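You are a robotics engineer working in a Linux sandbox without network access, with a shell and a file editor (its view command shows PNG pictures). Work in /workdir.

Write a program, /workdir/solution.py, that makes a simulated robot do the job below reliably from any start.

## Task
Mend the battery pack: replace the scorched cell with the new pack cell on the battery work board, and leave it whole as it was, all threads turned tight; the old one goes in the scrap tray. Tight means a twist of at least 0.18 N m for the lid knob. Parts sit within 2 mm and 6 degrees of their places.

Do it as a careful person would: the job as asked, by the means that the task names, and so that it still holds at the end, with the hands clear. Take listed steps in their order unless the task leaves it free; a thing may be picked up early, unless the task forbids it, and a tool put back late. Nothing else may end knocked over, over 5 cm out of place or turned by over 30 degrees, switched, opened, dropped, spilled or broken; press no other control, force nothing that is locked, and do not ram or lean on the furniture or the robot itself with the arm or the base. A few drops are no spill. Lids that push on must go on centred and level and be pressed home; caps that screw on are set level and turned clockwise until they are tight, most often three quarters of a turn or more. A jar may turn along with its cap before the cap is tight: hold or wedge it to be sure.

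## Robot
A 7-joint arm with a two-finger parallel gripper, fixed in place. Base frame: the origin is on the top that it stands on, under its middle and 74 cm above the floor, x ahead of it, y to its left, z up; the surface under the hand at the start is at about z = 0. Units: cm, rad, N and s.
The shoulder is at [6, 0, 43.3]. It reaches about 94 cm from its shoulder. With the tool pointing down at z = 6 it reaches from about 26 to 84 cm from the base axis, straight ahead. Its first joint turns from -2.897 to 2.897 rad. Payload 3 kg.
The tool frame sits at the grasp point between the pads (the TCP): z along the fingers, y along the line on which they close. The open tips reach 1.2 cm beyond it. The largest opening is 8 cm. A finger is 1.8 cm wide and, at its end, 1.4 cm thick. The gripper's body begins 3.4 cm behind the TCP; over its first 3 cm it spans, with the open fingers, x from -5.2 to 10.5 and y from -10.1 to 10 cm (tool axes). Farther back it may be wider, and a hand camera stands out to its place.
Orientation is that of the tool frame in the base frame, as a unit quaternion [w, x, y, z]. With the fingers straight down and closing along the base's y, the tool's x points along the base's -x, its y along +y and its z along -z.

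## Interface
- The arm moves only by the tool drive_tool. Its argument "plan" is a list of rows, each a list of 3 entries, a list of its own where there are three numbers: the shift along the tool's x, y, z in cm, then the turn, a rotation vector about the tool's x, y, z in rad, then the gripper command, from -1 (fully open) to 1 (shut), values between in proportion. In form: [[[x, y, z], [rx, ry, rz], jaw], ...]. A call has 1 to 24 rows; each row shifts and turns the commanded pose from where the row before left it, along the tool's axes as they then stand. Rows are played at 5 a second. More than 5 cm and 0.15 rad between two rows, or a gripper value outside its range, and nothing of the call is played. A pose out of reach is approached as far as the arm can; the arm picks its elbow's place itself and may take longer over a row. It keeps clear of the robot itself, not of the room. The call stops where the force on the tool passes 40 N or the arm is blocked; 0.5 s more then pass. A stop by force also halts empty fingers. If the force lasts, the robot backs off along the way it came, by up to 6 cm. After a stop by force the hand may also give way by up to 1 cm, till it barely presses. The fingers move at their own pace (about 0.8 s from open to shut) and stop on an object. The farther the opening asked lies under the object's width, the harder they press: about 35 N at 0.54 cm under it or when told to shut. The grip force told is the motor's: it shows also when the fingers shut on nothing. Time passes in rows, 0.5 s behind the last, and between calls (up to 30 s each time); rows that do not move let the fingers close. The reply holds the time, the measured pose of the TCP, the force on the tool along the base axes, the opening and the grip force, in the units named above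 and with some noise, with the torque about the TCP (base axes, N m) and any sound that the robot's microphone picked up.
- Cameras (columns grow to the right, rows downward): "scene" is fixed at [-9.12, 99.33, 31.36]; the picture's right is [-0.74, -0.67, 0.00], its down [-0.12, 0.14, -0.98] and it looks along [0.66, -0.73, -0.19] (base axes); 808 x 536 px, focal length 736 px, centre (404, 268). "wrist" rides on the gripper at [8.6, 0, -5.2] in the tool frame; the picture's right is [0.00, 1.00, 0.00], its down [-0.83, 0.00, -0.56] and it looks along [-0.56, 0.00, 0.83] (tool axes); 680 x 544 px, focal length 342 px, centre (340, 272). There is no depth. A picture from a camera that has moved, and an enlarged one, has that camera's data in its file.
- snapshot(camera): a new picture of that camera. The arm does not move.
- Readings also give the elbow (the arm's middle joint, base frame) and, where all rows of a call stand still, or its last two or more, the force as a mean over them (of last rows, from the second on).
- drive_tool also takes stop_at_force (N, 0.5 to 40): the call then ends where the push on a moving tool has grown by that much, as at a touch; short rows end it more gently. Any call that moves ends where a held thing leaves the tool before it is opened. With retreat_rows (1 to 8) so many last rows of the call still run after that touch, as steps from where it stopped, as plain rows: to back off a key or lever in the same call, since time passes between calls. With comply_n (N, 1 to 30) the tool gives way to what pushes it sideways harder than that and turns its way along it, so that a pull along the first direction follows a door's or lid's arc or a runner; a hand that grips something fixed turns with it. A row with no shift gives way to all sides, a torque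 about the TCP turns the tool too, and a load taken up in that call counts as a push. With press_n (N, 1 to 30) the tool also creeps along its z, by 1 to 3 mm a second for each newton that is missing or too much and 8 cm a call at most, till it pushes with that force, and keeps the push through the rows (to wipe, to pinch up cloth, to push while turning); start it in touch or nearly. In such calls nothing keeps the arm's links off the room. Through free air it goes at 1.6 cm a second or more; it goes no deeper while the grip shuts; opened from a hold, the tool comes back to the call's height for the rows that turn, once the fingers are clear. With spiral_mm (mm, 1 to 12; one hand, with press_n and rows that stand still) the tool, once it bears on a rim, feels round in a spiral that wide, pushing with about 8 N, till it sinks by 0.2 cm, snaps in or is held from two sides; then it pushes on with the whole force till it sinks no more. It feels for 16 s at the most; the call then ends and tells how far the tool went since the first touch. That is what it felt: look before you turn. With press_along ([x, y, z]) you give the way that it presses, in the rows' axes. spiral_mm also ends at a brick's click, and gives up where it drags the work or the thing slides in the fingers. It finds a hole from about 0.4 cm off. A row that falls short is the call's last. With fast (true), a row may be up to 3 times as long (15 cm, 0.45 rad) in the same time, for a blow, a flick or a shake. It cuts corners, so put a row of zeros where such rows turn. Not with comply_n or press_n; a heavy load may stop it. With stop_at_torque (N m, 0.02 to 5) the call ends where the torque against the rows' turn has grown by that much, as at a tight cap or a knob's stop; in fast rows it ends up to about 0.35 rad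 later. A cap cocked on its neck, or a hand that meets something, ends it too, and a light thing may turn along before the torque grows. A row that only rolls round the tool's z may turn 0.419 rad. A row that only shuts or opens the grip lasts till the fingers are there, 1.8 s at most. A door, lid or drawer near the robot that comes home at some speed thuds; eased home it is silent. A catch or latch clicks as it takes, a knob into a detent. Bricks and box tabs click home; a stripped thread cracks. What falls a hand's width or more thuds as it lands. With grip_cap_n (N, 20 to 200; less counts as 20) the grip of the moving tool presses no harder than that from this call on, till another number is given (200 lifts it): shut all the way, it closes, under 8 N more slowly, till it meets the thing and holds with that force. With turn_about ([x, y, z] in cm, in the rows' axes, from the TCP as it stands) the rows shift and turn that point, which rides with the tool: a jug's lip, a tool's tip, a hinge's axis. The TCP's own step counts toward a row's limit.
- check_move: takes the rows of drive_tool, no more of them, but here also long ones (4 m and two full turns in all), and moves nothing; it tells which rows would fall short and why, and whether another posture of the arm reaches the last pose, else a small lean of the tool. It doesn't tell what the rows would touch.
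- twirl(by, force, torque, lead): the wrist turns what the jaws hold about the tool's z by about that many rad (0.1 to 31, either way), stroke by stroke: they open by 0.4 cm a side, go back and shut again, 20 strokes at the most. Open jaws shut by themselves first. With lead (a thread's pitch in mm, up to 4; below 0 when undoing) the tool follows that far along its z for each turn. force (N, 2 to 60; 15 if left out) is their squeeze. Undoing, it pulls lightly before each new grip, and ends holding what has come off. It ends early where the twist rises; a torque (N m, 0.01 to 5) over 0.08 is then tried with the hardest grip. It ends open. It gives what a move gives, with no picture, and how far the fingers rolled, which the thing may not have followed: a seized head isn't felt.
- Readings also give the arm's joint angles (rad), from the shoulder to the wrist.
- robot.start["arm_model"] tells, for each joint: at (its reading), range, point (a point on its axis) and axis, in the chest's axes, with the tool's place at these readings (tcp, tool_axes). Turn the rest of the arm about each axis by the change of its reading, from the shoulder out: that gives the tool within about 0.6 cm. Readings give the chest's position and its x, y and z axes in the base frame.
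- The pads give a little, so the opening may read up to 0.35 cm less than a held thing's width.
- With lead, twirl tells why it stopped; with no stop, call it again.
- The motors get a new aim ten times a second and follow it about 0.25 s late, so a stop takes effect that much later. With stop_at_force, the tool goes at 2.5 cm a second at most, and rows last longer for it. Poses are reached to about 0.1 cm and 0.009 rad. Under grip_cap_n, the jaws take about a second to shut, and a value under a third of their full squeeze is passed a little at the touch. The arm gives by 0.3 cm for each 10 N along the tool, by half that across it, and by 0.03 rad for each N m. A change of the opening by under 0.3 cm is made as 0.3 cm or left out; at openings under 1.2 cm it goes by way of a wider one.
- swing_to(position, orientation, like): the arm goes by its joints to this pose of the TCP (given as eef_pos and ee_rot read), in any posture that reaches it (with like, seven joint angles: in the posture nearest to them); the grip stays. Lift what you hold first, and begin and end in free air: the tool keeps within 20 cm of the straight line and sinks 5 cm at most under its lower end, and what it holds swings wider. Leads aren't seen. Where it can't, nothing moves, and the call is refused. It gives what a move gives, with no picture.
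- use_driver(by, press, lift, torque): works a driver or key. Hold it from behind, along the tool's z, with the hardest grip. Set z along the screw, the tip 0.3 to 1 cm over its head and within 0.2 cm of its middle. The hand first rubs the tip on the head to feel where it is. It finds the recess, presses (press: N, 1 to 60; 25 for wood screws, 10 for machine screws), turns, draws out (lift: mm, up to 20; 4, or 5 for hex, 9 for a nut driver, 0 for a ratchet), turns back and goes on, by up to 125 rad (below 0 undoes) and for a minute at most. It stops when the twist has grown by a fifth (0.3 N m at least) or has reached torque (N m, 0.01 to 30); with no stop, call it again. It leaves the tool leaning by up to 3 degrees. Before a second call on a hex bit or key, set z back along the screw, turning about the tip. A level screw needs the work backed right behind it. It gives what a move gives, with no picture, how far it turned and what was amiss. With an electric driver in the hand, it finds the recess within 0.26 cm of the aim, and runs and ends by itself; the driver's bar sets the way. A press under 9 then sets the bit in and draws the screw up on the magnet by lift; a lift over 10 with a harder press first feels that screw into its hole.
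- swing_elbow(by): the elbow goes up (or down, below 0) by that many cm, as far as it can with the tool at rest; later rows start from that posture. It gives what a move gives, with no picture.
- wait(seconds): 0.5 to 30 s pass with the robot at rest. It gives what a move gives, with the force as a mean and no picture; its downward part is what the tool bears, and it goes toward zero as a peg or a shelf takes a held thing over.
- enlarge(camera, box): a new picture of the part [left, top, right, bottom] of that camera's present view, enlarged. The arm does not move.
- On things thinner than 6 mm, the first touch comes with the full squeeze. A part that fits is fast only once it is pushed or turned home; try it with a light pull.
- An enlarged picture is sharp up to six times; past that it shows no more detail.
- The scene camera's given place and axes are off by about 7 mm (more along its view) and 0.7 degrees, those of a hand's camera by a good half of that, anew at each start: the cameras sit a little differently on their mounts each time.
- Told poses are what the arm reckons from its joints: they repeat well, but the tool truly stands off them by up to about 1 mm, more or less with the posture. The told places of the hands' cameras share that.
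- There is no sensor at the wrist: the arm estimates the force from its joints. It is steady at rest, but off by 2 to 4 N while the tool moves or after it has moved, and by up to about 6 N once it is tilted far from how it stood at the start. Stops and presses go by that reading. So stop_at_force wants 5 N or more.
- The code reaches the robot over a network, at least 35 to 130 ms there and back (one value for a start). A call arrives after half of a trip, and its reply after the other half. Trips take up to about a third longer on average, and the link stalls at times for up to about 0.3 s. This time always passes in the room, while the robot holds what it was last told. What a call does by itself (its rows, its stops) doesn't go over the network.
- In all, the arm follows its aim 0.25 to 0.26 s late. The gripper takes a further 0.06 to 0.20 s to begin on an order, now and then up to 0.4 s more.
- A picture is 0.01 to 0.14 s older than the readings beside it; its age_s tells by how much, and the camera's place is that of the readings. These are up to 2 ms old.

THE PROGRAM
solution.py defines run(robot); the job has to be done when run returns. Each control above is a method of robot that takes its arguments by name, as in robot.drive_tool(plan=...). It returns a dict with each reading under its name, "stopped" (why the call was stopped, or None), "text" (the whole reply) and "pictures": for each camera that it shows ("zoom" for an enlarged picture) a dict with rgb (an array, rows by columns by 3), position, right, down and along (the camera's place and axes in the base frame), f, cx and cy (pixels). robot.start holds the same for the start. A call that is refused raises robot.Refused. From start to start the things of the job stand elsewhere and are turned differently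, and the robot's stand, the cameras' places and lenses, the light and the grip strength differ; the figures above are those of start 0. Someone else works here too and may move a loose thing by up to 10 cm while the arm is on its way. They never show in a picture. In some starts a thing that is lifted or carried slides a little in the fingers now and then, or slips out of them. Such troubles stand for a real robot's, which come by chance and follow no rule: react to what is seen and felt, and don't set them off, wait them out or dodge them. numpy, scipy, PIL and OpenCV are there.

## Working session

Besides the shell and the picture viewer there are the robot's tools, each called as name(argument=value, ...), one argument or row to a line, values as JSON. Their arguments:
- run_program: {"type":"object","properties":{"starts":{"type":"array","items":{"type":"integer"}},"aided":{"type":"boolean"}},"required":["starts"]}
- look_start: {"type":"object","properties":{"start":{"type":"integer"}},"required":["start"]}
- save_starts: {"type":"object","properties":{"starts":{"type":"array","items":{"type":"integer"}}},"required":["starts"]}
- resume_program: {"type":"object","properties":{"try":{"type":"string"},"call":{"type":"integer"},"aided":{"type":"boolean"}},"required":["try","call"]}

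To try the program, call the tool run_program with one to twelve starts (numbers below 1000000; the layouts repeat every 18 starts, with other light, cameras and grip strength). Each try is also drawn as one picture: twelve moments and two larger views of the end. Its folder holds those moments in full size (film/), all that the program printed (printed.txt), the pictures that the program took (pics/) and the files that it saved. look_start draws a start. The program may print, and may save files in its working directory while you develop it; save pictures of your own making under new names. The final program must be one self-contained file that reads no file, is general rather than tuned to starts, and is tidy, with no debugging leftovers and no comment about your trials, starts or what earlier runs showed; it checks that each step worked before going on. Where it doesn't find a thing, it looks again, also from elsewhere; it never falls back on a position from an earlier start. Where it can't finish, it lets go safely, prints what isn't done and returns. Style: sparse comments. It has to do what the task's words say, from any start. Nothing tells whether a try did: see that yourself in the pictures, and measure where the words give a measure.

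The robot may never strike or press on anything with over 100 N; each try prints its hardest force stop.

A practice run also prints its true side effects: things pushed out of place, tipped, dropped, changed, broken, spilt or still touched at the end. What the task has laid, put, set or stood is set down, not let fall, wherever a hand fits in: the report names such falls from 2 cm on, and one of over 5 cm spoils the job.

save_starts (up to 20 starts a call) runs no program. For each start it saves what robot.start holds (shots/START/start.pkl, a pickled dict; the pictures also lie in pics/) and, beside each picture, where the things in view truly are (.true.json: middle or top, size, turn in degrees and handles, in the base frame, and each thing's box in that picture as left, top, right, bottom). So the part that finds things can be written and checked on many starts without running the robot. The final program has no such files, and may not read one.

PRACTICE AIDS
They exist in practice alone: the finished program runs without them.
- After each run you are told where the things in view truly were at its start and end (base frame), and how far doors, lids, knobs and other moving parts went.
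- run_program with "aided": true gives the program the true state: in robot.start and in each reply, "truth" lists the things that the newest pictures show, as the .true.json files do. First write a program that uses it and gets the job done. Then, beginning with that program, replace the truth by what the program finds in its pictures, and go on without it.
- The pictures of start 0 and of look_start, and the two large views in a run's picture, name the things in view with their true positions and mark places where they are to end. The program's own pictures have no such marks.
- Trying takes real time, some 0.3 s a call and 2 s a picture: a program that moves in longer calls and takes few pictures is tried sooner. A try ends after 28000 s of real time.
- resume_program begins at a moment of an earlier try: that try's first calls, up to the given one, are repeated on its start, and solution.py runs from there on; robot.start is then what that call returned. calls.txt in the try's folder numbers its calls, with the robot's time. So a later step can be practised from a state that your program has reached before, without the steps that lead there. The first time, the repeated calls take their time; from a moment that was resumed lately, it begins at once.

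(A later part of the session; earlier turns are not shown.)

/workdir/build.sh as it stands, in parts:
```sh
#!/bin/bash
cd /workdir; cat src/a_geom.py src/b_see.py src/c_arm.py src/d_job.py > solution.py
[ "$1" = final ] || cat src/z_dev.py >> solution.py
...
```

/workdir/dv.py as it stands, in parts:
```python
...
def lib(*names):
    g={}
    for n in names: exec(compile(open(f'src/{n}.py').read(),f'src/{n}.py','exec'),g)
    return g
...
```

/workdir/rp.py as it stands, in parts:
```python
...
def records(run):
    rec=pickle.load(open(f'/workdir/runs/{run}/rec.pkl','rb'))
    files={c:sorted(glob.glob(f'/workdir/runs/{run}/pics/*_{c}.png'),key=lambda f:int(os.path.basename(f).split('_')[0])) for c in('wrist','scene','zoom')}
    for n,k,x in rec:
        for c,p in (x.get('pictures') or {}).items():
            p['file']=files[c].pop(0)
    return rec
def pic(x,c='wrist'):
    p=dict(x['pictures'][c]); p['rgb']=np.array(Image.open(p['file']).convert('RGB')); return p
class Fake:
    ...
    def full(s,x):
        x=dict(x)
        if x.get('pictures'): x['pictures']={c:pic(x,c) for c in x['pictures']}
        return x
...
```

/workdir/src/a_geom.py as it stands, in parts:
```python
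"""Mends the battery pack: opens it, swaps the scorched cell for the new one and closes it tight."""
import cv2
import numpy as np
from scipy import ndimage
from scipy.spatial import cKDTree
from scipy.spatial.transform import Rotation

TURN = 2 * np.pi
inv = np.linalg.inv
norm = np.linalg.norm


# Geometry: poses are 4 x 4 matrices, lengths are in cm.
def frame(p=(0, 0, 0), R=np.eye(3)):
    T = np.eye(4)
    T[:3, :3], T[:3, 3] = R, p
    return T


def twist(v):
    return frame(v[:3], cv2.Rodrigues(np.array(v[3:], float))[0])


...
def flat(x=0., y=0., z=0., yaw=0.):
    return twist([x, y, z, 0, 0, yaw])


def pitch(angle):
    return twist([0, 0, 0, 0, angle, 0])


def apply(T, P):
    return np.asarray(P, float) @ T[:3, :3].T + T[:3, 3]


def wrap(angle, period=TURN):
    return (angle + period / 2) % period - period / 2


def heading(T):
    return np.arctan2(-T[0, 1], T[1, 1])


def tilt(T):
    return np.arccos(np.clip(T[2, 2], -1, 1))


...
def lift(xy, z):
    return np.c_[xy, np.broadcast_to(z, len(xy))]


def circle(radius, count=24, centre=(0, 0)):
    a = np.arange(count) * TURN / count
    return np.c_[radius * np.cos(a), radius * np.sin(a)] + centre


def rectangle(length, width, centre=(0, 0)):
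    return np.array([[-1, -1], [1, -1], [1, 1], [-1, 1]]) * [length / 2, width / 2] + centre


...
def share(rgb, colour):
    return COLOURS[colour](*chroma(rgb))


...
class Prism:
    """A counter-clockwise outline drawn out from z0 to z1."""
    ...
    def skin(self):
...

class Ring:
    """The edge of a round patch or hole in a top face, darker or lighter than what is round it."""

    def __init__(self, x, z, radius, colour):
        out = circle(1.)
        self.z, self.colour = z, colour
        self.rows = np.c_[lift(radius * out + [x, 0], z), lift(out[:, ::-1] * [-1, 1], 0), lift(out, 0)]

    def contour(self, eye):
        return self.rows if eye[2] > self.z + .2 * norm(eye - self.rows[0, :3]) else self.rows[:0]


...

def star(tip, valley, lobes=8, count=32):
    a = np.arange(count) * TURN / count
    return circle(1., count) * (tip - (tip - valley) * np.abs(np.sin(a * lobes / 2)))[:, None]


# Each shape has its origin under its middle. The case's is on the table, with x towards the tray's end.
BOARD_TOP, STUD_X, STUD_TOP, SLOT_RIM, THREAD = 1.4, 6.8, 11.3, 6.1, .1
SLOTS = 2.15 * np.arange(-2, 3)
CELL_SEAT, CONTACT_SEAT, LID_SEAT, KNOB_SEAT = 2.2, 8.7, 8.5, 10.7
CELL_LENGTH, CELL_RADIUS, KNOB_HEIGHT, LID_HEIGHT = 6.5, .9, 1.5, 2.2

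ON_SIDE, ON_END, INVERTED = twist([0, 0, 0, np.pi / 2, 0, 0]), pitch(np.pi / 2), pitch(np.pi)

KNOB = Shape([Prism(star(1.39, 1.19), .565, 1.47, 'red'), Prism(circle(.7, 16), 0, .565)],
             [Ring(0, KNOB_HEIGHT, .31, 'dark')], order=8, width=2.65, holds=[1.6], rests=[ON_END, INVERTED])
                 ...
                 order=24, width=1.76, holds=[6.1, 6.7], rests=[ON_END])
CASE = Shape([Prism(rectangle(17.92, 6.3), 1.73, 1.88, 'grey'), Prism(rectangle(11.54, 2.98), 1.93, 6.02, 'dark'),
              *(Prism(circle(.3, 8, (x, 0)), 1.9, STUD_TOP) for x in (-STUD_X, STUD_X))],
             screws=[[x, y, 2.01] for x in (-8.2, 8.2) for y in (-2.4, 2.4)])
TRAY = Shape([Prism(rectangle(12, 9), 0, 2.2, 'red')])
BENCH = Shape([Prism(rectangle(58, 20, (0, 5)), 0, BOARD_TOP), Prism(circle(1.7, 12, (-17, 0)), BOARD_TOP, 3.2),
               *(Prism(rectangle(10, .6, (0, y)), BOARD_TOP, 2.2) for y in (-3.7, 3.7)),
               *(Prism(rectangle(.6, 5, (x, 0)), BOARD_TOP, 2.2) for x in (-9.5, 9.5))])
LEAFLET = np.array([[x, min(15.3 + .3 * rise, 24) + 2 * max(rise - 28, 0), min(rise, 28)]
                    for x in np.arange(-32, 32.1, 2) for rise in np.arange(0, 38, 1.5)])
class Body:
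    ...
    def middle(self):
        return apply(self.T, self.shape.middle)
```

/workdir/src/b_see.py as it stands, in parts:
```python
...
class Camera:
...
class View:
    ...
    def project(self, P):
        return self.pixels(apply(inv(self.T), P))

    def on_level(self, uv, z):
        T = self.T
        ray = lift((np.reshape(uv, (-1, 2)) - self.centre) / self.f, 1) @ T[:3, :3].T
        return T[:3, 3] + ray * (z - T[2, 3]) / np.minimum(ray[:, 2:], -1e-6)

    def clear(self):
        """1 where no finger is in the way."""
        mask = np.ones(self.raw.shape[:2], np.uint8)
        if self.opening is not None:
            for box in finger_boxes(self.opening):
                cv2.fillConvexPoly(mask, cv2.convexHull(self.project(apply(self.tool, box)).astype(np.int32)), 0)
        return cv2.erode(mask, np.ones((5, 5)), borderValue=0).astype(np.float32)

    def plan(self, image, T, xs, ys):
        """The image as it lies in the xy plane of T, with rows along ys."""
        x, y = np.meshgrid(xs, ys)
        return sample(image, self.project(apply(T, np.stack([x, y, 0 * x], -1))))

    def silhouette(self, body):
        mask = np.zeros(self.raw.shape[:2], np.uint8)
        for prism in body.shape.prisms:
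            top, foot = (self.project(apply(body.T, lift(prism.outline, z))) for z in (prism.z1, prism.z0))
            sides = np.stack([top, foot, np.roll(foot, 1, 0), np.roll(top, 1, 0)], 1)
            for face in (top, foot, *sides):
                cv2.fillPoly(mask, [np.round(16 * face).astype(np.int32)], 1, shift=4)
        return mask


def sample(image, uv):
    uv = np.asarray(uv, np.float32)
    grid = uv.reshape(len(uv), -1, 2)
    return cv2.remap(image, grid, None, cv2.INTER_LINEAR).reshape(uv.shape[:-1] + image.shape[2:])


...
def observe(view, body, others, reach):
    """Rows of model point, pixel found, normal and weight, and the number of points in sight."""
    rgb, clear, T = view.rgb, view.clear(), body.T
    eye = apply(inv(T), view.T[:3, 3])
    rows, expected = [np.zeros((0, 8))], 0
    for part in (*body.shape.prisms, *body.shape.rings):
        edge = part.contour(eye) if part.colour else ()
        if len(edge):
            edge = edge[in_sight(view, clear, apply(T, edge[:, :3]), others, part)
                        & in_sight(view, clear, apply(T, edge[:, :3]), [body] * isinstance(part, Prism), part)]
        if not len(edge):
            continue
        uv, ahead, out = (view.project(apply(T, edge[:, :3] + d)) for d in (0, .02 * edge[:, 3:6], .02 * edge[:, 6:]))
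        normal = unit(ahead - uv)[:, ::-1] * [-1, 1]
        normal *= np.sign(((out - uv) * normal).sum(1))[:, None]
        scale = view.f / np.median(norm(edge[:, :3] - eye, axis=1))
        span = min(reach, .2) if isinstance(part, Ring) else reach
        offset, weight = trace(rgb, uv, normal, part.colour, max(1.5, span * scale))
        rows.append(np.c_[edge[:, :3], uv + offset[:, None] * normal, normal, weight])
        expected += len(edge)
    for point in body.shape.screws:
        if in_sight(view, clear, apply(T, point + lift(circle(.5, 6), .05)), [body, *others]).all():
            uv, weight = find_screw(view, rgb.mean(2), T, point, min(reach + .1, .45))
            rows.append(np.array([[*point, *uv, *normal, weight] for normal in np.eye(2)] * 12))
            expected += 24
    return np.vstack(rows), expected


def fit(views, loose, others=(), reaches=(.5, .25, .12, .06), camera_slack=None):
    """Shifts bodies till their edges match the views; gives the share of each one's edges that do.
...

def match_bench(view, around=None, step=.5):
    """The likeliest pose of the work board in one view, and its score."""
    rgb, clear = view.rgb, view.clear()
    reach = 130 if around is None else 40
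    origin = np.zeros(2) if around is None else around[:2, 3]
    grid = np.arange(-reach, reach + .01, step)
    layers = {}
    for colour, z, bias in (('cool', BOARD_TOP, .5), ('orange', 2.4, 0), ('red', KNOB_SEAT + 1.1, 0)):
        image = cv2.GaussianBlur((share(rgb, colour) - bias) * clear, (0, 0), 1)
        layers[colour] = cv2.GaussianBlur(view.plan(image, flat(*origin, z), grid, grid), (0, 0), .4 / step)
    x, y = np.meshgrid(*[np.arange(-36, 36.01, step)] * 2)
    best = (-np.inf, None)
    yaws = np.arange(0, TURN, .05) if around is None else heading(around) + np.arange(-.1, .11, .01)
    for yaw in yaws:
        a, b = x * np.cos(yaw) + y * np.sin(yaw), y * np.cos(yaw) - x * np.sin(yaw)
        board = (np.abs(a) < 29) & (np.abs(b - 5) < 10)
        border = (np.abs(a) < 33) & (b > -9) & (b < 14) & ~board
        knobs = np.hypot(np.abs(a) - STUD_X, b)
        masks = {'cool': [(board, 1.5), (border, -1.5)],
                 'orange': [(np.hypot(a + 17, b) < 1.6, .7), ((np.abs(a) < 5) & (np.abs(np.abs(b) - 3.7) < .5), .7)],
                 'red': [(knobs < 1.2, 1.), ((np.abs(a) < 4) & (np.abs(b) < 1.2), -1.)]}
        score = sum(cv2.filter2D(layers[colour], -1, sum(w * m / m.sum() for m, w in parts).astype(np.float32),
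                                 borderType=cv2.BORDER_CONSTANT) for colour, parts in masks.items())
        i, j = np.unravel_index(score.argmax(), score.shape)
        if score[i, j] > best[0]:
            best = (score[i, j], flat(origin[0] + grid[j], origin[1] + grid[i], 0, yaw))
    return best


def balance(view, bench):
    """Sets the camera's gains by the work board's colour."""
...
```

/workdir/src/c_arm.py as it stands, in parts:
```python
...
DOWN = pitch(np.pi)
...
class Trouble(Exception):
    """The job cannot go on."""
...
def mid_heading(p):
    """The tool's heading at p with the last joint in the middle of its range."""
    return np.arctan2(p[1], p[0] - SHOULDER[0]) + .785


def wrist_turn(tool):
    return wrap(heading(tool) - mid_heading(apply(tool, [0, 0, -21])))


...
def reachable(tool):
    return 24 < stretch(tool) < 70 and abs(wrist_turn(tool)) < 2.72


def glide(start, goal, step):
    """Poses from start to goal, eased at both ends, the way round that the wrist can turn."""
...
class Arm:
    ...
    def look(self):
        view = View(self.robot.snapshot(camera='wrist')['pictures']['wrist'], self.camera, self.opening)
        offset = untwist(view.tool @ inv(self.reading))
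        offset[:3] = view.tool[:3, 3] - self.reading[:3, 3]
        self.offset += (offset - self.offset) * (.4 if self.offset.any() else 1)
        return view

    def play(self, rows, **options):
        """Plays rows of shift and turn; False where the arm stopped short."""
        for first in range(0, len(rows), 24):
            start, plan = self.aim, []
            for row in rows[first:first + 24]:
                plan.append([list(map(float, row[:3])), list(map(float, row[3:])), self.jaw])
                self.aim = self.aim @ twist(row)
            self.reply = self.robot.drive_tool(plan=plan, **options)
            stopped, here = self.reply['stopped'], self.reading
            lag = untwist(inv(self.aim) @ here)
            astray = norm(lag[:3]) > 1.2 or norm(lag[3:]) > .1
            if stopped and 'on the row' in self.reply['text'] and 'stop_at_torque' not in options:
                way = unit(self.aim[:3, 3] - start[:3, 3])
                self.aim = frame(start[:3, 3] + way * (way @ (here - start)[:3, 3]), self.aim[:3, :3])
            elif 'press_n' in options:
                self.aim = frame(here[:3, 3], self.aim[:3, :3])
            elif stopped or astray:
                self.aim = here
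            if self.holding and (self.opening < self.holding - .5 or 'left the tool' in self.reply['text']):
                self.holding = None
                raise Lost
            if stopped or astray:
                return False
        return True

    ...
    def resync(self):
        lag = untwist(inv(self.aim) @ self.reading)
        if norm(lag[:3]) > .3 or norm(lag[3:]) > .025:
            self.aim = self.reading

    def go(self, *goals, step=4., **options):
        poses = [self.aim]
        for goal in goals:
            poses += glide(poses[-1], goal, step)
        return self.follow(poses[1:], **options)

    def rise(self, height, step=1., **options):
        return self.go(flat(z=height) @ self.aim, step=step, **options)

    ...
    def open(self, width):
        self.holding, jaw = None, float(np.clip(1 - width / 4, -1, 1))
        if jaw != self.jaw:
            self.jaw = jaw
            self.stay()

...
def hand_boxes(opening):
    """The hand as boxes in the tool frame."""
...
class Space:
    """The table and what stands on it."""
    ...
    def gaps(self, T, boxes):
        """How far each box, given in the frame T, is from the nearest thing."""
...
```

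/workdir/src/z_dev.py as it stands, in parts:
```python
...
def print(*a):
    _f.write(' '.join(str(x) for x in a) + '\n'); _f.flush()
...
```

View /workdir/v/a.png

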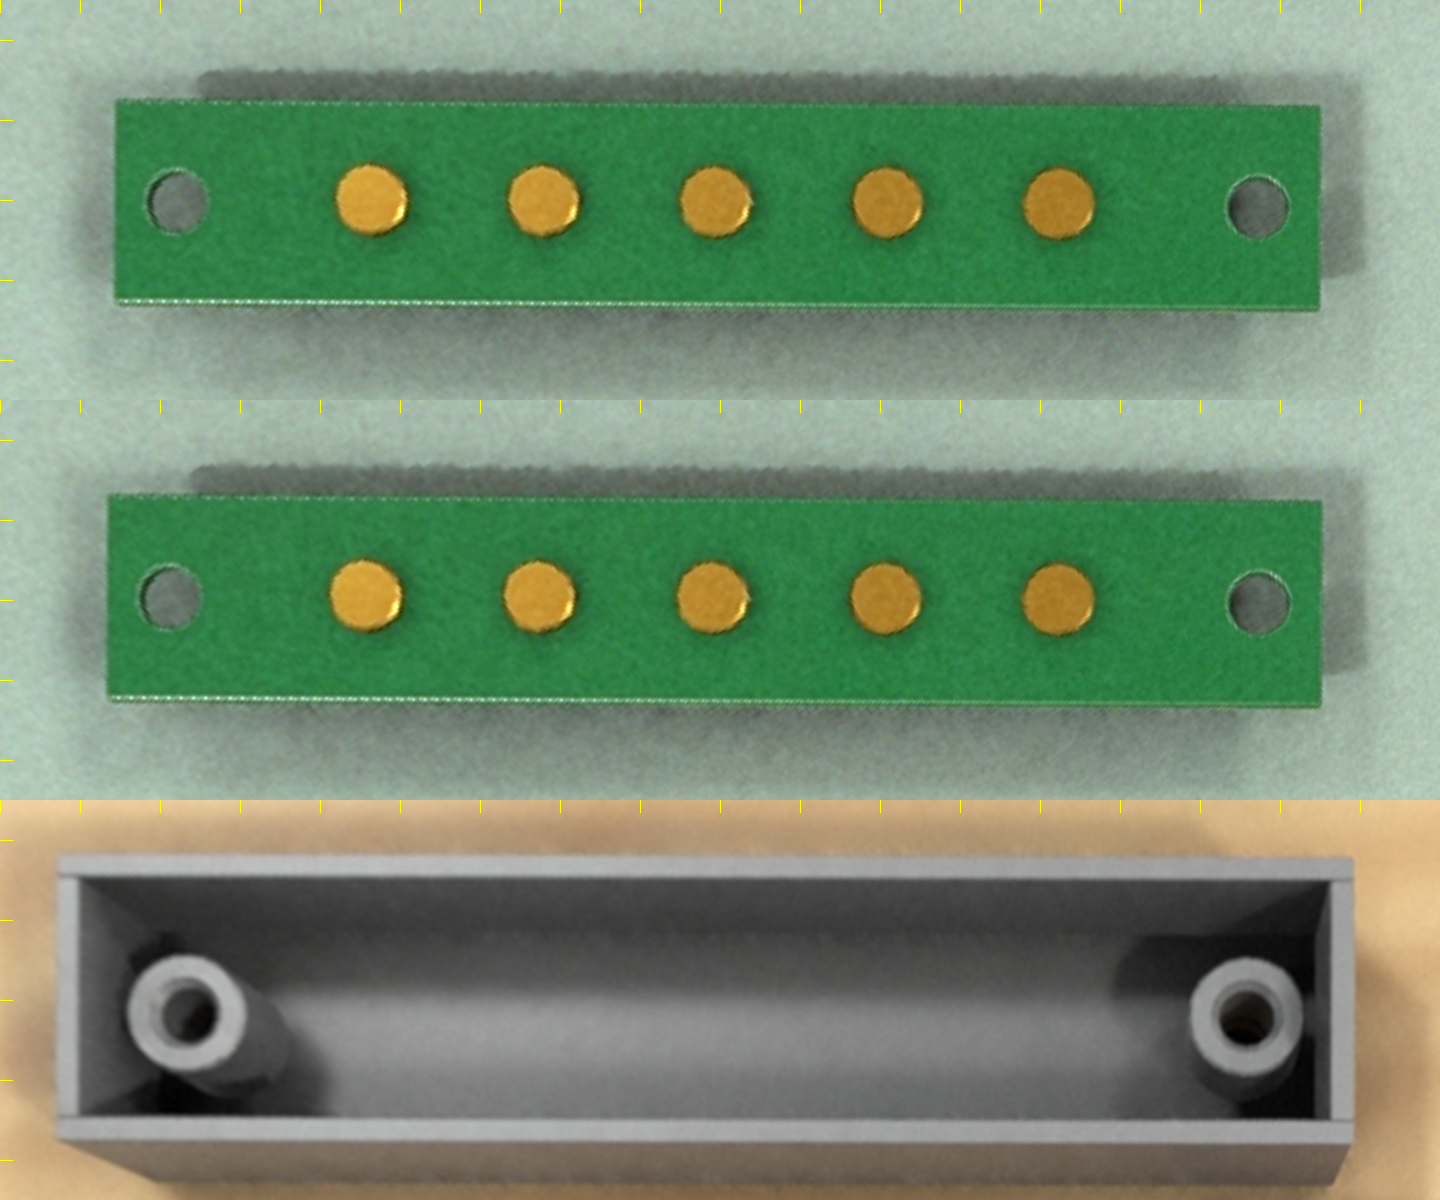

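```bash
cd /workdir; mkdir -p old; cp -r src old/src_009; python3 - <<'E'
s=open('src/a_geom.py').read()
a=s.index('class Ring:'); b=s.index('def star(')
s=s[:a]+'''class Mark:
    """The edge of a patch or hole in a face that looks up (1) or down (-1), darker or lighter than what is round it."""

    def __init__(self, outline, z, colour, facing=1):
        edge = Prism(outline, z, z + .1)
        self.z, self.colour, self.facing = z, colour, facing
        self.rows = np.c_[lift(edge.rim, z), lift(edge.along[edge.side], 0), lift(edge.out[edge.side], 0)]

    def contour(self, eye):
        return self.rows[self.facing * (eye[2] - self.z) > .2 * norm(eye - self.rows[:, :3], axis=1)]


class Shape:
    """Prisms with their marks. A turn about z by 1 / order of the circle leaves the thing as it was.

    holds: heights of the TCP for the usual grasp, from above and across width.
    pinches: further places to grip, as a frame whose y is the closing line, with the width there.
    turns: quarter turns from upright when x, y, z or -z points up; None where it cannot rest so.
    """

    def __init__(self, prisms, marks=(), screws=(), order=1, width=0., holds=(), pinches=(), turns=(1, 1, 0, 2)):
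        self.prisms, self.marks, self.screws = prisms, marks, np.reshape(screws, (-1, 3))
        self.order, self.width, self.holds, self.pinches, self.turns = order, width, holds, pinches, turns
        self.colours = {p.colour for p in prisms} - {None}
        self.corners = np.vstack([lift(p.outline, z) for p in prisms for z in (p.z0, p.z1)])
        self.middle = (self.corners.min(0) + self.corners.max(0)) / 2
        self.radius = norm(self.corners - self.middle, axis=1).max()
        self.boxes = np.array([[p.low, p.high] for p in prisms])
        self.skin = np.vstack([p.skin() for p in prisms])

    def variants(self, T, most=8):
        count = min(self.order, most)
        return [T @ flat(yaw=TURN * i / count) for i in range(count)]

    def posed(self, p, attitude):
        """The pose that has the middle at p."""
        return flat(*p) @ frame(R=attitude[:3, :3]) @ flat(*-self.middle)

    def standing(self, T, z):
        """T raised or lowered to rest on the level z."""
        return flat(z=z - apply(T, self.corners)[:, 2].min()) @ T

    def turns_from_upright(self, T):
        axis = np.abs(T[2, :3]).argmax()
        return self.turns[axis + (axis == 2 and T[2, 2] < 0)]


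'''+s[b:]
a=s.index('KNOB = Shape('); b=s.index('CASE = Shape(')
s=s[:a]+'''KNOB = Shape([Prism(star(1.39, 1.19), .565, 1.47, 'red'), Prism(circle(.7, 16), 0, .565, 'red')],
             [Mark(circle(.31), KNOB_HEIGHT, 'dark'), Mark(circle(.34), 0, 'dark', -1)],
             order=8, width=2.65, holds=[1.6],
             pinches=[(flat(z=.85, yaw=np.pi / 8), 2.65), (flat(z=.75) @ ON_SIDE, 1.5)])
LID = Shape([Prism(rectangle(16.16, 3.59), 0, 2.17, 'grey')],
            [*(Mark(circle(.355, 24, (x, 0)), LID_HEIGHT, 'any') for x in STUDS),
             Mark(rectangle(15.6, 3), 0, 'dark', -1)],
            width=3.6, holds=[1.6], turns=(1, 2, 0, 2),
            pinches=[(flat(x, 0, 1.1) @ roll, width) for x in (0, -3.5, 3.5, -7, 7)
                     for roll, width in ((np.eye(4), 3.6), (ON_SIDE, 2.2))])
CONTACT = Shape([Prism(rectangle(15.14, 2.57), .2, .41, 'green'), Prism(rectangle(3.42, 1.56), .45, 1.44, 'yellow'),
                 Prism(rectangle(9.5, .9), 0, .2)],
                [*(Mark(circle(.37, 24, (x, 0)), .41, 'any') for x in STUDS),
                 *(Mark(circle(.45, 24, (x, 0)), 0, 'any', -1) for x in SLOTS)],
                width=1.52, holds=[1.9], turns=(None, None, 0, 2),
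                pinches=[(flat(z=1), 1.52), (flat(z=1, yaw=np.pi / 2), 3.4),
                         *((flat(x, 0, .45), 2.55) for x in (0, -3.5, 3.5, -6.5, 6.5))])
CELL, OLD_CELL = (
    Shape([Prism(circle(.91, 32), .1, 6.38, colour), Prism(circle(.7, 8), 0, CELL_LENGTH)], [mark],
          order=24, width=1.76, holds=[6.05, 6.7],
          pinches=[*((flat(z=z), 1.76) for z in (3.25, 4.8, 5.8, 1.7, .7)), (flat(z=3.25) @ ON_SIDE, 6.5)])
    for colour, mark in (('purple', Mark(circle(.68), 6.45, 'light')), ('brown', Mark(circle(.36), CELL_LENGTH, 'light'))))
'''+s[b:]
s=s.replace("BOARD_TOP, STUD_X, STUD_TOP, SLOT_RIM, THREAD = 1.4, 6.8, 11.3, 6.1, .1\nSLOTS = 2.15 * np.arange(-2, 3)","BOARD_TOP, TRAY_FLOOR, STUD_TOP, SLOT_RIM, THREAD = 1.4, .4, 11.3, 6.1, .1\nSTUDS, SLOTS = (-6.8, 6.8), 2.15 * np.arange(-2, 3)")
s=s.replace("for x in (-STUD_X, STUD_X))],\n             screws","for x in STUDS)],\n             screws")
s=s.replace("ON_SIDE, ON_END, INVERTED = twist([0, 0, 0, np.pi / 2, 0, 0]), pitch(np.pi / 2), pitch(np.pi)","ON_SIDE = twist([0, 0, 0, np.pi / 2, 0, 0])")
s=s.replace('''        return apply(self.T, self.shape.middle)
''','''        return apply(self.T, self.shape.middle)

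    def turned_over(self):
        return self.shape.posed(self.middle, self.T @ ON_SIDE @ ON_SIDE)
''')
open('src/a_geom.py','w').write(s)

s=open('src/b_see.py').read()
s=s.replace('body.shape.rings','body.shape.marks').replace('isinstance(part, Ring)','isinstance(part, Mark)').replace('np.abs(a) - STUD_X','np.abs(a) - STUDS[1]')
a=s.index('    def silhouette(self, body):'); b=s.index('def sample(')
s=s[:a]+'''    def silhouette(self, body, shrink=1):
        mask = np.zeros(self.raw[::shrink, ::shrink].shape[:2], np.uint8)
        corners = (self.project(apply(body.T, body.shape.corners)) * 16 / shrink).round().astype(np.int32)
        for prism in np.split(corners, np.cumsum([2 * len(p.outline) for p in body.shape.prisms[:-1]], dtype=int)):
            cv2.fillConvexPoly(mask, cv2.convexHull(prism), 1, shift=4)
        return mask


'''+s[b:]
a=s.index('def match_bench(')
s=s[:a]+'''class Patches:
    """The patches of a shape's colours in a view, at half size, leaving out what the known things explain."""

    def __init__(self, view, shape, known):
        rgb, valid = view.rgb, view.clear()[::2, ::2] > 0
        mask = cv2.GaussianBlur(np.max([share(rgb, colour) for colour in shape.colours], 0), (0, 0), 2)[::2, ::2] > .45
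        mask = ndimage.binary_fill_holes(ndimage.binary_opening(mask) if shape is LID else mask)
        for body in known:
            free = cv2.dilate(view.silhouette(body, 2), np.ones((5, 5))) == 0
            if body.shape.colours & shape.colours:
                valid &= free
            elif body.shape is not BENCH:
                valid &= free | mask
        self.view, self.valid = view, valid.astype(np.uint8)
        _, self.labels, stats, self.centres = cv2.connectedComponentsWithStats((mask & valid).astype(np.uint8))
        self.areas = np.r_[0, stats[1:, cv2.CC_STAT_AREA]]
        self.support = np.where(cv2.dilate(np.float32(self.labels > 0), np.ones((7, 7))) > 0, 1, self.valid * -1.)

    def compare(self, body):
        """The areas shared and covered by the body's silhouette and the patches it meets, and their offset."""
        drawn = self.view.silhouette(body, 2) & self.valid
        counts = np.bincount(self.labels[drawn > 0], minlength=len(self.areas))
        areas, shared = self.areas * (counts > .1 * np.minimum(self.areas, counts.sum())), counts[1:].sum()
        if not areas.any():
            return 0, counts.sum(), None
        moments = cv2.moments(drawn)
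        offset = areas @ self.centres / areas.sum() - np.array([moments['m10'], moments['m01']]) / moments['m00']
        return shared, max(areas.sum(), shared) + counts[0], 2 * offset


def whereabouts(patches, shape, level, allowed):
    """Points on things of the shape's colour, likeliest first."""
    found = []
    for own in patches:
        view = own.view
        for label in np.flatnonzero(own.areas > 10):
            uv = 2 * own.centres[label]
            ground = level(view.on_level(uv, BOARD_TOP + 1)[0])
            heights = ground + np.arange(1, 12 - ground, .5)
            P = np.vstack([view.on_level(uv, z) for z in heights])
            support = sum(sample(np.float32(other.support), other.view.project(P) / 2) for other in patches) - .03 * heights
            p = P[support.argmax()]
            size = own.areas[label] * (2 * norm(p - view.T[:3, 3]) / view.f) ** 2 / np.prod(np.ptp(shape.corners, axis=0)) ** (2 / 3)
            if allowed(p) and .15 < size < 5:
                found.append((support.max() + min(size, 1), p))
    points = []
    for _, p in sorted(found, key=lambda entry: -entry[0]):
        if all(norm(p - other) > 1.5 for other in points):
            points.append(p)
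    return points


def overlay(patches, body, height_slack):
    """Shifts a body till its silhouettes lie on the patches; gives how well they then agree."""
    for _ in range(3):
        results = [own.compare(body) for own in patches]
        rows, offsets = [np.diag([.5, .5, 1 / height_slack])], [np.zeros(3)]
        for own, (_, _, offset) in zip(patches, results):
            if offset is not None:
                uv = own.view.project(body.middle + np.r_[np.zeros((1, 3)), .1 * np.eye(3)])
                rows.append(10 * (uv[1:] - uv[0]).T)
                offsets.append(offset)
        agreement = sum(r[0] for r in results) / max(sum(r[1] for r in results), 1)
        if agreement < .08:
            break
        body.T = flat(*np.linalg.lstsq(np.vstack(rows), np.concatenate(offsets), rcond=None)[0]) @ body.T
    return agreement


def attitudes(shape):
    """Ways for a loose thing to lie or lean, leaving out those that differ only by being upside down."""
    if shape is TRAY:
        leans = [np.eye(4)]
    elif shape.order > 1:
        leans = [pitch(angle) for angle in (np.pi / 2, -1.1, 1.1, -.6, .6)]
    else:
        leans = [pitch(angle) @ roll for angle in (0, -.3, .3, -.65, .65, -1, 1, np.pi / 2) for roll in (np.eye(4), ON_SIDE)]
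    yaws = np.arange(0, np.pi, min(.9 / shape.radius, .4))
    return [flat(yaw=yaw) @ lean for lean in leans for yaw in yaws] + [np.eye(4)] * (shape.order > 1)


'''+s[a:]
open('src/b_see.py','w').write(s)
E
cat > src/d_world.py <<'E'


# Knowing what stands where

GRID_X, GRID_Y = np.arange(-45, 45.1), np.arange(-22, 15.1)
TALL = 12.


class Observer:
    """Keeps track of the things on the bench and moves the hand among them."""

    def __init__(self, robot):
        self.robot, self.arm = robot, Arm(robot)
        self.bench, self.case = Body(BENCH), Body(CASE)
        self.tray, self.lid = Body(TRAY, name='scrap tray'), Body(LID, name='lid')
        self.contact, self.new = Body(CONTACT, name='contact board'), Body(CELL, name='new cell')
        self.old, self.cells = Body(OLD_CELL, name='scorched cell'), []
        self.knobs = [Body(KNOB, name='lid knob') for _ in STUDS]
        self.held = self.grip = self.ground = None

    def things(self, *without):
        bodies = (self.bench, self.case, self.tray, self.lid, self.contact, self.new, self.old, *self.cells, *self.knobs)
        return [body for body in bodies if body.T is not None and body not in (self.held, *without)]

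    def space(self, *without):
        points = [apply(body.T, body.shape.skin) for body in self.things(*without)]
        return Space(np.vstack([apply(self.bench.T, LEAFLET), *points]))

    def local(self, P):
        return apply(inv(self.bench.T), P)

    def in_tray(self, p):
        return self.tray.T is not None and (np.abs(apply(inv(self.tray.T), p)[:2]) < [5.4, 3.9]).all()

    def level(self, p):
        """The height of what a thing at p would rest on."""
        if self.in_tray(p):
            return self.tray.T[2, 3] + TRAY_FLOOR
        x, y, _ = self.local(p)
        return BOARD_TOP if abs(x) < 29 and abs(y - 5) < 10 else 0.

    def in_work_area(self, p):
        x, y, _ = self.local(p)
        return abs(x) < 55 and -30 < y < (15.3 if abs(x) < 26 else 24)

    def seat(self, x, z):
        return self.case.T @ flat(x, 0, z)

    def travel(self, goal):
        """Goes up, across and down to goal, as low as leaves room; False where something is in the way down."""
        arm, space = self.arm, self.space()
        arm.resync()
        boxes, step = hand_boxes(arm.opening), 2.5 if self.held else 3.5

        def room(tool):
            gap = space.gaps(tool, boxes).min()
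            return min(gap, space.gaps(tool @ self.grip, self.held.shape.boxes).min()) if self.held else gap

        margin = min(1.2, max(.45, min(room(arm.aim), room(goal)) - .05))
        for z in np.arange(max(arm.aim[2, 3], goal[2, 3]), 46):
            over = [frame([*T[:2, 3], z], T[:3, :3]) for T in (arm.aim, goal)]
            if all(room(tool) > margin for tool in [over[0], *glide(*over, .8)]):
                break
        else:
            raise Trouble('there is no free way for the hand')
        low = flat(z=np.clip(TALL, goal[2, 3], z) - goal[2, 3]) @ goal
        if not arm.go(*over, low, step=step):
            raise Trouble('the arm did not get through')
        if arm.go(goal, step=.5, stop_at_force=14):
            return True
        arm.go(low, step=1.2)
        return False

    def view_of(self, p, height, yaw):
        """A picture of the place p from above, facing as nearly along yaw as there is room for."""
        space = self.space()
        options = product((0, 5, 10, 16), (0, 6, 14), np.arange(-3, 3.1, .5))
        for back, extra, turn in sorted(options, key=lambda option: option[0] + option[1] + 12 * abs(option[2])):
            tool = flat(p[0], p[1], height + extra, yaw + turn) @ flat(-back) @ DOWN
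            if reachable(tool) and space.gaps(tool, hand_boxes(8)).min() > 1.5:
                self.travel(tool)
                return self.arm.look()
        raise Trouble('a place cannot be looked at')

    def views_of(self, p, height, count):
        """Pictures of the place p from several sides."""
        now = wrist_turn(self.arm.aim)
        turns = np.array([-2.1, 0, 2.1] if count == 3 else [-.9, .9]) * (1 if now < 0 else -1)
        return [self.view_of(p, height, mid_heading(p) + turn) for turn in turns]

    def find_bench(self):
        arm, scene = self.arm, Camera()
        arm.open(8)
        arm.rise(max(38 - arm.aim[2, 3], 0), step=3)
        for attempt in range(8):
            if attempt % 4 == 0:
                score, T = match_bench(View(self.robot.snapshot(camera='scene')['pictures']['scene'], scene), step=1.)
            else:
                azimuth = (attempt % 4 - 2) * .9
                arm.go(flat(yaw=azimuth) @ flat(45, 0, 45) @ DOWN)
                score, T = match_bench(arm.look(), step=1.)
            tools = [T @ flat(z=38, yaw=yaw) @ DOWN for yaw in (0, np.pi / 2, np.pi)]
            tools = [tool for tool in tools if reachable(tool)]
            if score > .9 and tools and arm.go(min(tools, key=lambda tool: abs(wrist_turn(tool)))):
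                view = arm.look()
                balance(view, match_bench(view, T)[1])
                score, T = match_bench(view, T, .3)
                if score > 1.1:
                    self.assume_pack(T)
                    return view
        raise Trouble('the battery pack was not found')

    def assume_pack(self, T):
        self.bench.T = self.case.T = T
        self.lid.T = self.seat(0, LID_SEAT)
        for knob, x in zip(self.knobs, STUDS):
            knob.T = self.seat(x, KNOB_SEAT)

    def measure_pack(self, views):
        """Measures the closed pack and the hand camera's mount together."""
        mount = [.4, .4, .4, .01, .01, .01]
        fit(views, [(knob, [1, 1, 0, 0, 0, 0]) for knob in self.knobs], [self.lid], (1., .7, .5, .3), mount)
        a, b = (knob.T[:2, 3] for knob in self.knobs)
        self.assume_pack(flat(*(a + b) / 2, 0, np.arctan2(*(b - a)[::-1])))
        for knob in self.knobs:
            self.align_lobes(knob, views)
        loose = [(body, [1, 1, 0, 0, 0, .1]) for body in (*self.knobs, self.lid, self.case)]
        shares = fit(views, loose, [self.bench], (.3, .2, .12, .06), mount)
        return min(shares) > .4 and norm(self.case.T[:3, 3] - self.bench.T[:3, 3]) < .3

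    def survey(self):
        stands = [(-4, -11, 28, np.pi / 2), (4, -1, 21, -np.pi / 2), (-7, 1, 19, 0), (6, -3, 19, np.pi), (0, 0, 16.5, 0)]
        for attempt in range(3):
            self.arm.camera.fix = np.eye(4)
            views = [self.find_bench()]
            for tool in sorted((self.bench.T @ flat(*stand) @ DOWN for stand in stands), key=wrist_turn):
                views.append(self.view_of(tool[:3, 3], tool[2, 3] + attempt, heading(tool) + .4 * attempt))
            if self.measure_pack(views):
                break
        else:
            raise Trouble('the battery pack could not be measured')
        self.contact.T = self.seat(0, CONTACT_SEAT)
        self.cells = [Body(CELL, self.seat(x, CELL_SEAT)) for x in SLOTS]
        self.map_ground(views)
        for body in (self.tray, self.new):
            if not self.recognise(body, views):
                self.search(body)

    def map_ground(self, views):
        """Notes, on a grid round the pack, the height of bare table and bare board."""
        x, y = np.meshgrid(GRID_X, GRID_Y)
        on_board = (np.abs(x) < 29) & (np.abs(y - 5) < 10)
        self.ground = np.full(x.shape, np.nan)
        for colour, z, where in (('wood', 0, ~on_board), ('board', BOARD_TOP, on_board)):
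            for view in views:
                image = cv2.GaussianBlur(share(cv2.blur(view.rgb, (3, 3)), colour) * view.clear(), (0, 0), 1.5)
                self.ground[where & (view.plan(image, self.bench.T @ flat(z=z), GRID_X, GRID_Y) > .7)] = z

    def footprint(self, body, margin):
        """The cells of the grid that lie within margin of a thing."""
        cells = (self.local(apply(body.T, body.shape.corners))[:, :2] - [GRID_X[0], GRID_Y[0]]).round().astype(np.int32)
        mask = cv2.fillConvexPoly(np.zeros(self.ground.shape, np.uint8), cv2.convexHull(cells), 1)
        return cv2.dilate(mask, cv2.getStructuringElement(cv2.MORPH_ELLIPSE, (2 * margin + 1,) * 2)) > 0

    def align_lobes(self, knob, views):
        trials = []
        for yaw in np.arange(4) * TURN / 32:
            trial = Body(KNOB, knob.T @ flat(yaw=yaw))
            quality = fit(views, [(trial, [.3, .3, 0, 0, 0, .1])], self.things(knob), (.3, .12, .06))[0]
            trials.append((quality, trial.T))
        quality, knob.T = max(trials, key=first)
        return quality

    def measure(self, body, views, reach=.5):
        """Corrects the pose of a resting thing; False, with the pose kept, where it is not seen there."""
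        before = body.T
        slack = [1, 1, 0, 0, 0, .3 * (body.shape.order < 9 or abs(body.T[2, 2]) < .9)]
        quality = fit(views, [(body, slack, flat(*body.middle))], self.things(body), (reach, reach / 2, .12, .06))[0]
        if body.shape is KNOB and abs(body.T[2, 2]) > .9:
            quality = self.align_lobes(body, views)
        if quality < .45:
            body.T = before
        return quality >= .45

    def rough_poses(self, body, views):
        """Poses whose silhouettes agree with the patches of the thing's colour, best first, with that agreement."""
        shape, trials = body.shape, []
        patches = [Patches(view, shape, self.things(body)) for view in views]
        for p in whereabouts(patches, shape, self.level, self.in_work_area)[:3]:
            nearest = sorted(patches, key=lambda own: norm(own.view.project(p) - own.view.centre) / 40
                             + norm(own.view.T[:3, 3] - p))[:3]
            for attitude in attitudes(shape):
                trial = Body(shape, shape.posed(p, attitude))
                if shape is TRAY:
                    trial.T = shape.standing(trial.T, self.level(p))
                agreement = overlay(nearest, trial, 1e-3 if shape is TRAY else 1)
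                if agreement > .3 and self.in_work_area(trial.middle):
                    trials.append((agreement, trial.T))
        return sorted(trials, key=first, reverse=True)

    def recognise(self, body, views):
        """Picks the thing out of the views, however it lies."""
        shape, others, trials = body.shape, self.things(body), []
        slack = [1, 1, 0, 0, 0, .3] if shape is TRAY else [1, 1, 1, .2, .2, .3 * (shape.order < 9)]
        for agreement, T in self.rough_poses(body, views)[:3]:
            for start in [T] if shape is TRAY else [T, Body(shape, T).turned_over()]:
                for phase in np.arange(3 if shape is KNOB else 1) * TURN / 24:
                    trial = Body(shape, start @ flat(yaw=phase))
                    pivot = trial.T @ flat(*shape.middle)
                    quality = fit(views, [(trial, slack, pivot)], others, (min(.4 * shape.radius, 1), .5, .25, .12, .06))[0]
                    trials.append((agreement * quality, trial.T))
        score, T = max(trials, key=first, default=(0, None))
        if score < .22:
            return False
        if body.T is not None and shape.order == 1 and T[:3, 0] @ body.T[:3, 0] < 0:
            T = T @ flat(yaw=np.pi)
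        body.T = T
        self.bring_to_rest(body, views)
        return True

    def bring_to_rest(self, body, views):
        """Makes the pose exact where the thing is seen to lie flat on the ground."""
        shape, up = body.shape, body.T[2, :3]
        if shape.order > 8:
            body.T = body.T @ flat(yaw=np.arctan2(up[1], up[0]))
            up = body.T[2, :3]
        ups = [*np.eye(3), *-np.eye(3), *lift(circle(1., 16)[1::2] if shape is KNOB else np.zeros((0, 2)), 0)]
        rest = max(ups, key=lambda rest: rest @ up + 1e-2 * (shape is KNOB and np.count_nonzero(rest) == 2))
        levelled = shape.posed(body.middle, body.T @ twist([0, 0, 0, *np.cross(rest, up)]))
        resting = Body(shape, shape.standing(levelled, self.level(body.middle)))
        if norm(apply(resting.T, shape.corners) - apply(body.T, shape.corners), axis=1).max() < .4:
            if self.measure(resting, views, .25):
                body.T = resting.T

    def search(self, body):
        """Looks for a thing where it was last, and then all over the bench."""
        last, body.T, views = body.T, None, []
        along = heading(self.bench.T)
        stands = [(apply(self.bench.T, [x, y, 0]), 28, along + quarters * np.pi / 2) for x, y, quarters in
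                  ((0, -13, 1), (-24, -13, 1), (-18, 2, 2), (0, 3, -1), (18, 2, 0), (24, -13, 1), (-10, 4, 0), (10, 4, 2),
                   (-38, 0, 0), (38, 0, 2))]
        if last is not None:
            p = apply(last, body.shape.middle)
            stands = [(p, 24, heading(self.arm.aim) + turn) for turn in (0, 2.5)] + stands
        for stand in stands:
            views.append(self.view_of(*stand))
            for _, T in self.rough_poses(body, views[-2:])[:1]:
                closer = self.views_of(apply(T, body.shape.middle), max(apply(T, body.shape.corners)[:, 2].max() + 7, 17), 3)
                body.T = last
                if self.recognise(body, closer):
                    return
                body.T = None
        raise Trouble(f'the {body.name} was not found')

    def inspect_case(self):
        """Looks along the pack with an empty hand and measures where the case now stands."""
        for attempt in range(3):
            yaws = heading(self.case.T) + np.array([0, np.pi])
            yaw = min(yaws, key=lambda yaw: abs(wrap(yaw - heading(self.arm.aim))))
            view = self.view_of(self.case.T[:3, 3], 16.5 + 3 * attempt, yaw + attempt * np.pi / 2)
            if self.measure(self.case, [view], .3 + .3 * attempt):
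                return view
        raise Trouble('the case is not where it was')
E
python3 - <<'E'
s=open('/workdir/src/a_geom.py').read()
s=s.replace('import cv2\n','from itertools import product\nfrom operator import itemgetter\n\nimport cv2\n').replace('from scipy.spatial import cKDTree\n','')
s=s.replace('norm = np.linalg.norm\n','norm = np.linalg.norm\nfirst = itemgetter(0)\n')
open('/workdir/src/a_geom.py','w').write(s)
s=open('/workdir/src/c_arm.py').read()
s=s.replace('for first in range(0, len(rows), 24):','for offset in range(0, len(rows), 24):').replace('rows[first:first + 24]','rows[offset:offset + 24]')
s=s.replace('''        for goal in goals:
            poses += glide(poses[-1], goal, step)
''','''        for goal in goals:
            if not np.allclose(goal, poses[-1], atol=2e-3):
                poses += glide(poses[-1], goal, step)
''')
open('/workdir/src/c_arm.py','w').write(s)
E
cat > t11.py <<'E'
import rp,dv,sys,re,ast,time
from rp import *
g=lib('a_geom','b_see','c_arm','d_world'); globals().update({k:v for k,v in g.items() if not k.startswith('__')})
SH={'lid knob':KNOB,'lid':LID,'contact board':CONTACT,'scorched cell':OLD_CELL,'new cell':CELL}
def camera(run):
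    L=open(f'runs/{run}/log.txt').read(); m=re.search(r'CAM \[([^]]*)\] \[([^]]*)\]',L)
    c=Camera(); c.fix=twist([float(x) for x in m[1].split()]); c.gain=np.array(m[2].split(),np.float32); return c
def observer(rec,cam):
    o=Observer(Fake(rec,0)); o.arm.camera=cam
    views=[View(pic(x),cam,8.) for n,k,x in rec[:15] if n=='snapshot' and 'wrist' in x['pictures']]
    t=[t for t in views and rec[4][2]['truth'] if t['name']=='cell case'][0]; b=[t for t in rec[4][2]['truth'] if t['name']=='battery work board'][0]
    d=np.array(b['centre'])-t['centre']; o.assume_pack(flat(*t['centre'][:2],0,np.arctan2(d[1],d[0])-np.pi/2))
    cam.fix=np.eye(4); ok=o.measure_pack(views)
    o.contact.T=o.seat(0,CONTACT_SEAT); o.cells=[Body(CELL,o.seat(x,CELL_SEAT)) for x in SLOTS]; o.map_ground(views)
    return o,views,ok
if __name__=='__main__':
  ims=[];lab=[]
  for s in map(int,sys.argv[1:]):
    run=f'010_start{s}'; rec=records(run); cam=camera(run); L=open(f'runs/{run}/log.txt').read().split('\n')
    o,views,ok=observer(rec,cam); t0=time.time()
    print(s,ok,[(o.recognise(b,views),b.T is not None and o.local(b.middle).round(2),b.T is not None and round(np.degrees(tilt(b.T)))) for b in (o.tray,o.new)],round(time.time()-t0,1))
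    bodies=[*o.knobs,o.lid,o.contact,o.old,o.new]
    for j,l in enumerate(L):
        if l.startswith('DROP'):
            b=bodies.pop(0); i=int(l.split()[1])
            idx=[int(x.split()[1]) for x in L[j:j+40] if x.startswith('VIEW')][:3]
            b.T=None
            if b is o.old: o.cells.pop(3)
            if len(idx)<3: continue
            views=[View(pic(rec[k][2]),cam,8.) for k in idx]; t0=time.time()
            r=o.rough_poses(b,[View(pic(rec[i][2]),cam,8.)]); t1=time.time()
            ok=o.recognise(b,views)
            ts=[t for t in rec[idx[-1]][2]['truth'] if t['name']=={'lid':'pack lid','new cell':'pack cell'}.get(b.name,b.name)]
            if ok:
                t=min(ts,key=lambda t:norm(t['centre']-b.middle))
                print('  ',b.name,i,'rough',r and (round(r[0][0],2),round(norm(apply(r[0][1],b.shape.middle)-b.middle),1)),'err',(b.middle-t['centre']).round(2),'tilt',round(np.degrees(tilt(b.T))),t['tilt'],o.local(b.middle).round(1),round(t1-t0,1),round(time.time()-t1,1))
            else: print('  ',b.name,i,'rough',r and round(r[0][0],2),'NOT FOUND',[(o.local(t['centre']).round(1),t['tilt']) for t in ts][:2])
E
python3 t11.py 23 27 28 > v/o1.txt 2>&1 & python3 t11.py 29 31 32 20 30 > v/o2.txt 2>&1; wait; cat v/o1.txt v/o2.txt | sed 's/np.float64//g; s/array//g'
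```

```text
23 True [(True, ([20.63,  0.77,  2.5 ]), 0), (True, ([-9.91, -6.9 ,  3.25]), 0)] 2.6
   lid knob 58 rough ((0.88), (0.7)) err [ 0.03 -0.   -0.53] tilt 8 180 [-12.7  -2.2   1.7] 0.1 2.4
   lid knob 109 rough ((0.87), (0.3)) err [ 0.06  0.   -0.12] tilt 90 90 [ 6.2 -6.5  1.3] 0.1 2.3
   lid 142 rough ((0.64), (9.2)) err [-0.73 -0.57 -0.67] tilt 7 38 [-0.2 -0.8  9.7] 0.4 4.2
27 True [(True, ([20.59,  0.77,  2.5 ]), 0), (True, ([-26.25,   1.83,   4.05]), 180)] 2.1
Traceback (most recent call last):
  File "/workdir/t11.py", line 35, in <module>
    t=min(ts,key=lambda t:norm(t['centre']-b.middle))
ValueError: min() iterable argument is empty
29 True [(True, ([20.54,  0.77,  2.5 ]), 0), (True, ([-26.48,   0.27,   4.  ]), 179)] 2.2
   lid knob 56 rough ((0.6), (12.0)) err [-0.07 -0.09  0.01] tilt 1 1 [-4.3 -0.4 11.6] 0.1 2.7
   lid knob 109 rough ((0.94), (0.3)) err [-0.14 -0.11 -0.06] tilt 0 0 [ 7.8 -6.7  0.7] 0.1 2.8
   lid 137 rough ((0.94), (0.1)) err [-0.13 -0.12 -0.01] tilt 180 180 [  0.2 -11.3   1.1] 0.4 4.2
   contact board 167 rough ((0.83), (2.2)) err [-0.07 -0.15 -0.08] tilt 0 0 [-4.  -9.5  0.7] 0.8 4.1
   scorched cell 203 rough ((0.89), (12.0)) err [ 2.01 -1.11 -1.02] tilt 117 62 [-0.9 -7.8  1.3] 0.2 1.0
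   new cell 233 rough ((0.98), (0.8)) err [-0.17 -0.14  0.56] tilt 108 84 [ -6.3 -10.3   1.8] 0.1 0.7
31 True [(True, ([20.59,  0.78,  2.5 ]), 0), (True, ([-24.57,   3.39,   4.01]), 180)] 1.9
   lid knob 55 rough ((0.6), (11.8)) err [0.01 0.07 0.04] tilt 1 1 [-0.3 -1.  11.5] 0.1 2.6
   lid knob 102 rough ((0.87), (0.8)) err [ 0.02  0.19 -0.49] tilt 4 180 [ 7.  -8.5  0.3] 0.1 2.3
   lid 135 rough ((0.82), (1.0)) err [-0.    0.17 -0.01] tilt 0 0 [-3.3 -8.1  1.1] 0.4 4.3
32 True [(True, ([20.55,  0.77,  2.9 ]), 0), (True, ([-18.73,  -3.4 ,   3.9 ]), 180)] 2.2
   lid knob 55 rough ((0.89), (0.4)) err [ 0.11 -0.02 -0.06] tilt 0 0 [-7.2 -8.6  0.7] 0.1 2.5
   lid knob 105 rough ((0.87), (0.7)) err [ 0.07 -0.04 -0.48] tilt 9 180 [-1.3 -9.6  0.3] 0.1 2.2
   lid 132 rough ((0.79), (0.9)) err [ 0.1 -0.1 -0. ] tilt 90 90 [ 8.6 -9.8  1.8] 0.5 4.3
   contact board 165 rough ((0.9), (1.1)) err [ 0.31  0.19 -0.83] tilt 165 178 [-10.1  -8.   -0. ] 0.4 4.5
   scorched cell 201 rough ((0.89), (9.5)) err [-0.76 -1.63 -0.07] tilt 91 90 [ 4.2 -9.   0.8] 0.2 1.2
   new cell 234 rough [] err [ 0.08 -0.04 -0.05] tilt 0 0 [-19.2  -4.2   4.7] 0.1 1.0
20 True [(True, ([15.59, -1.58,  2.5 ]), 0), (True, ([-12.5 ,  -8.28,   3.25]), 0)] 2.3
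   lid knob 57 rough ((0.62), (11.6)) err [ 0.09 -0.05  0.07] tilt 1 1 [-1.2 -1.7 11.6] 0.1 2.6
Traceback (most recent call last):
  File "/workdir/t11.py", line 35, in <module>
    t=min(ts,key=lambda t:norm(t['centre']-b.middle))
ValueError: min() iterable argument is empty
```

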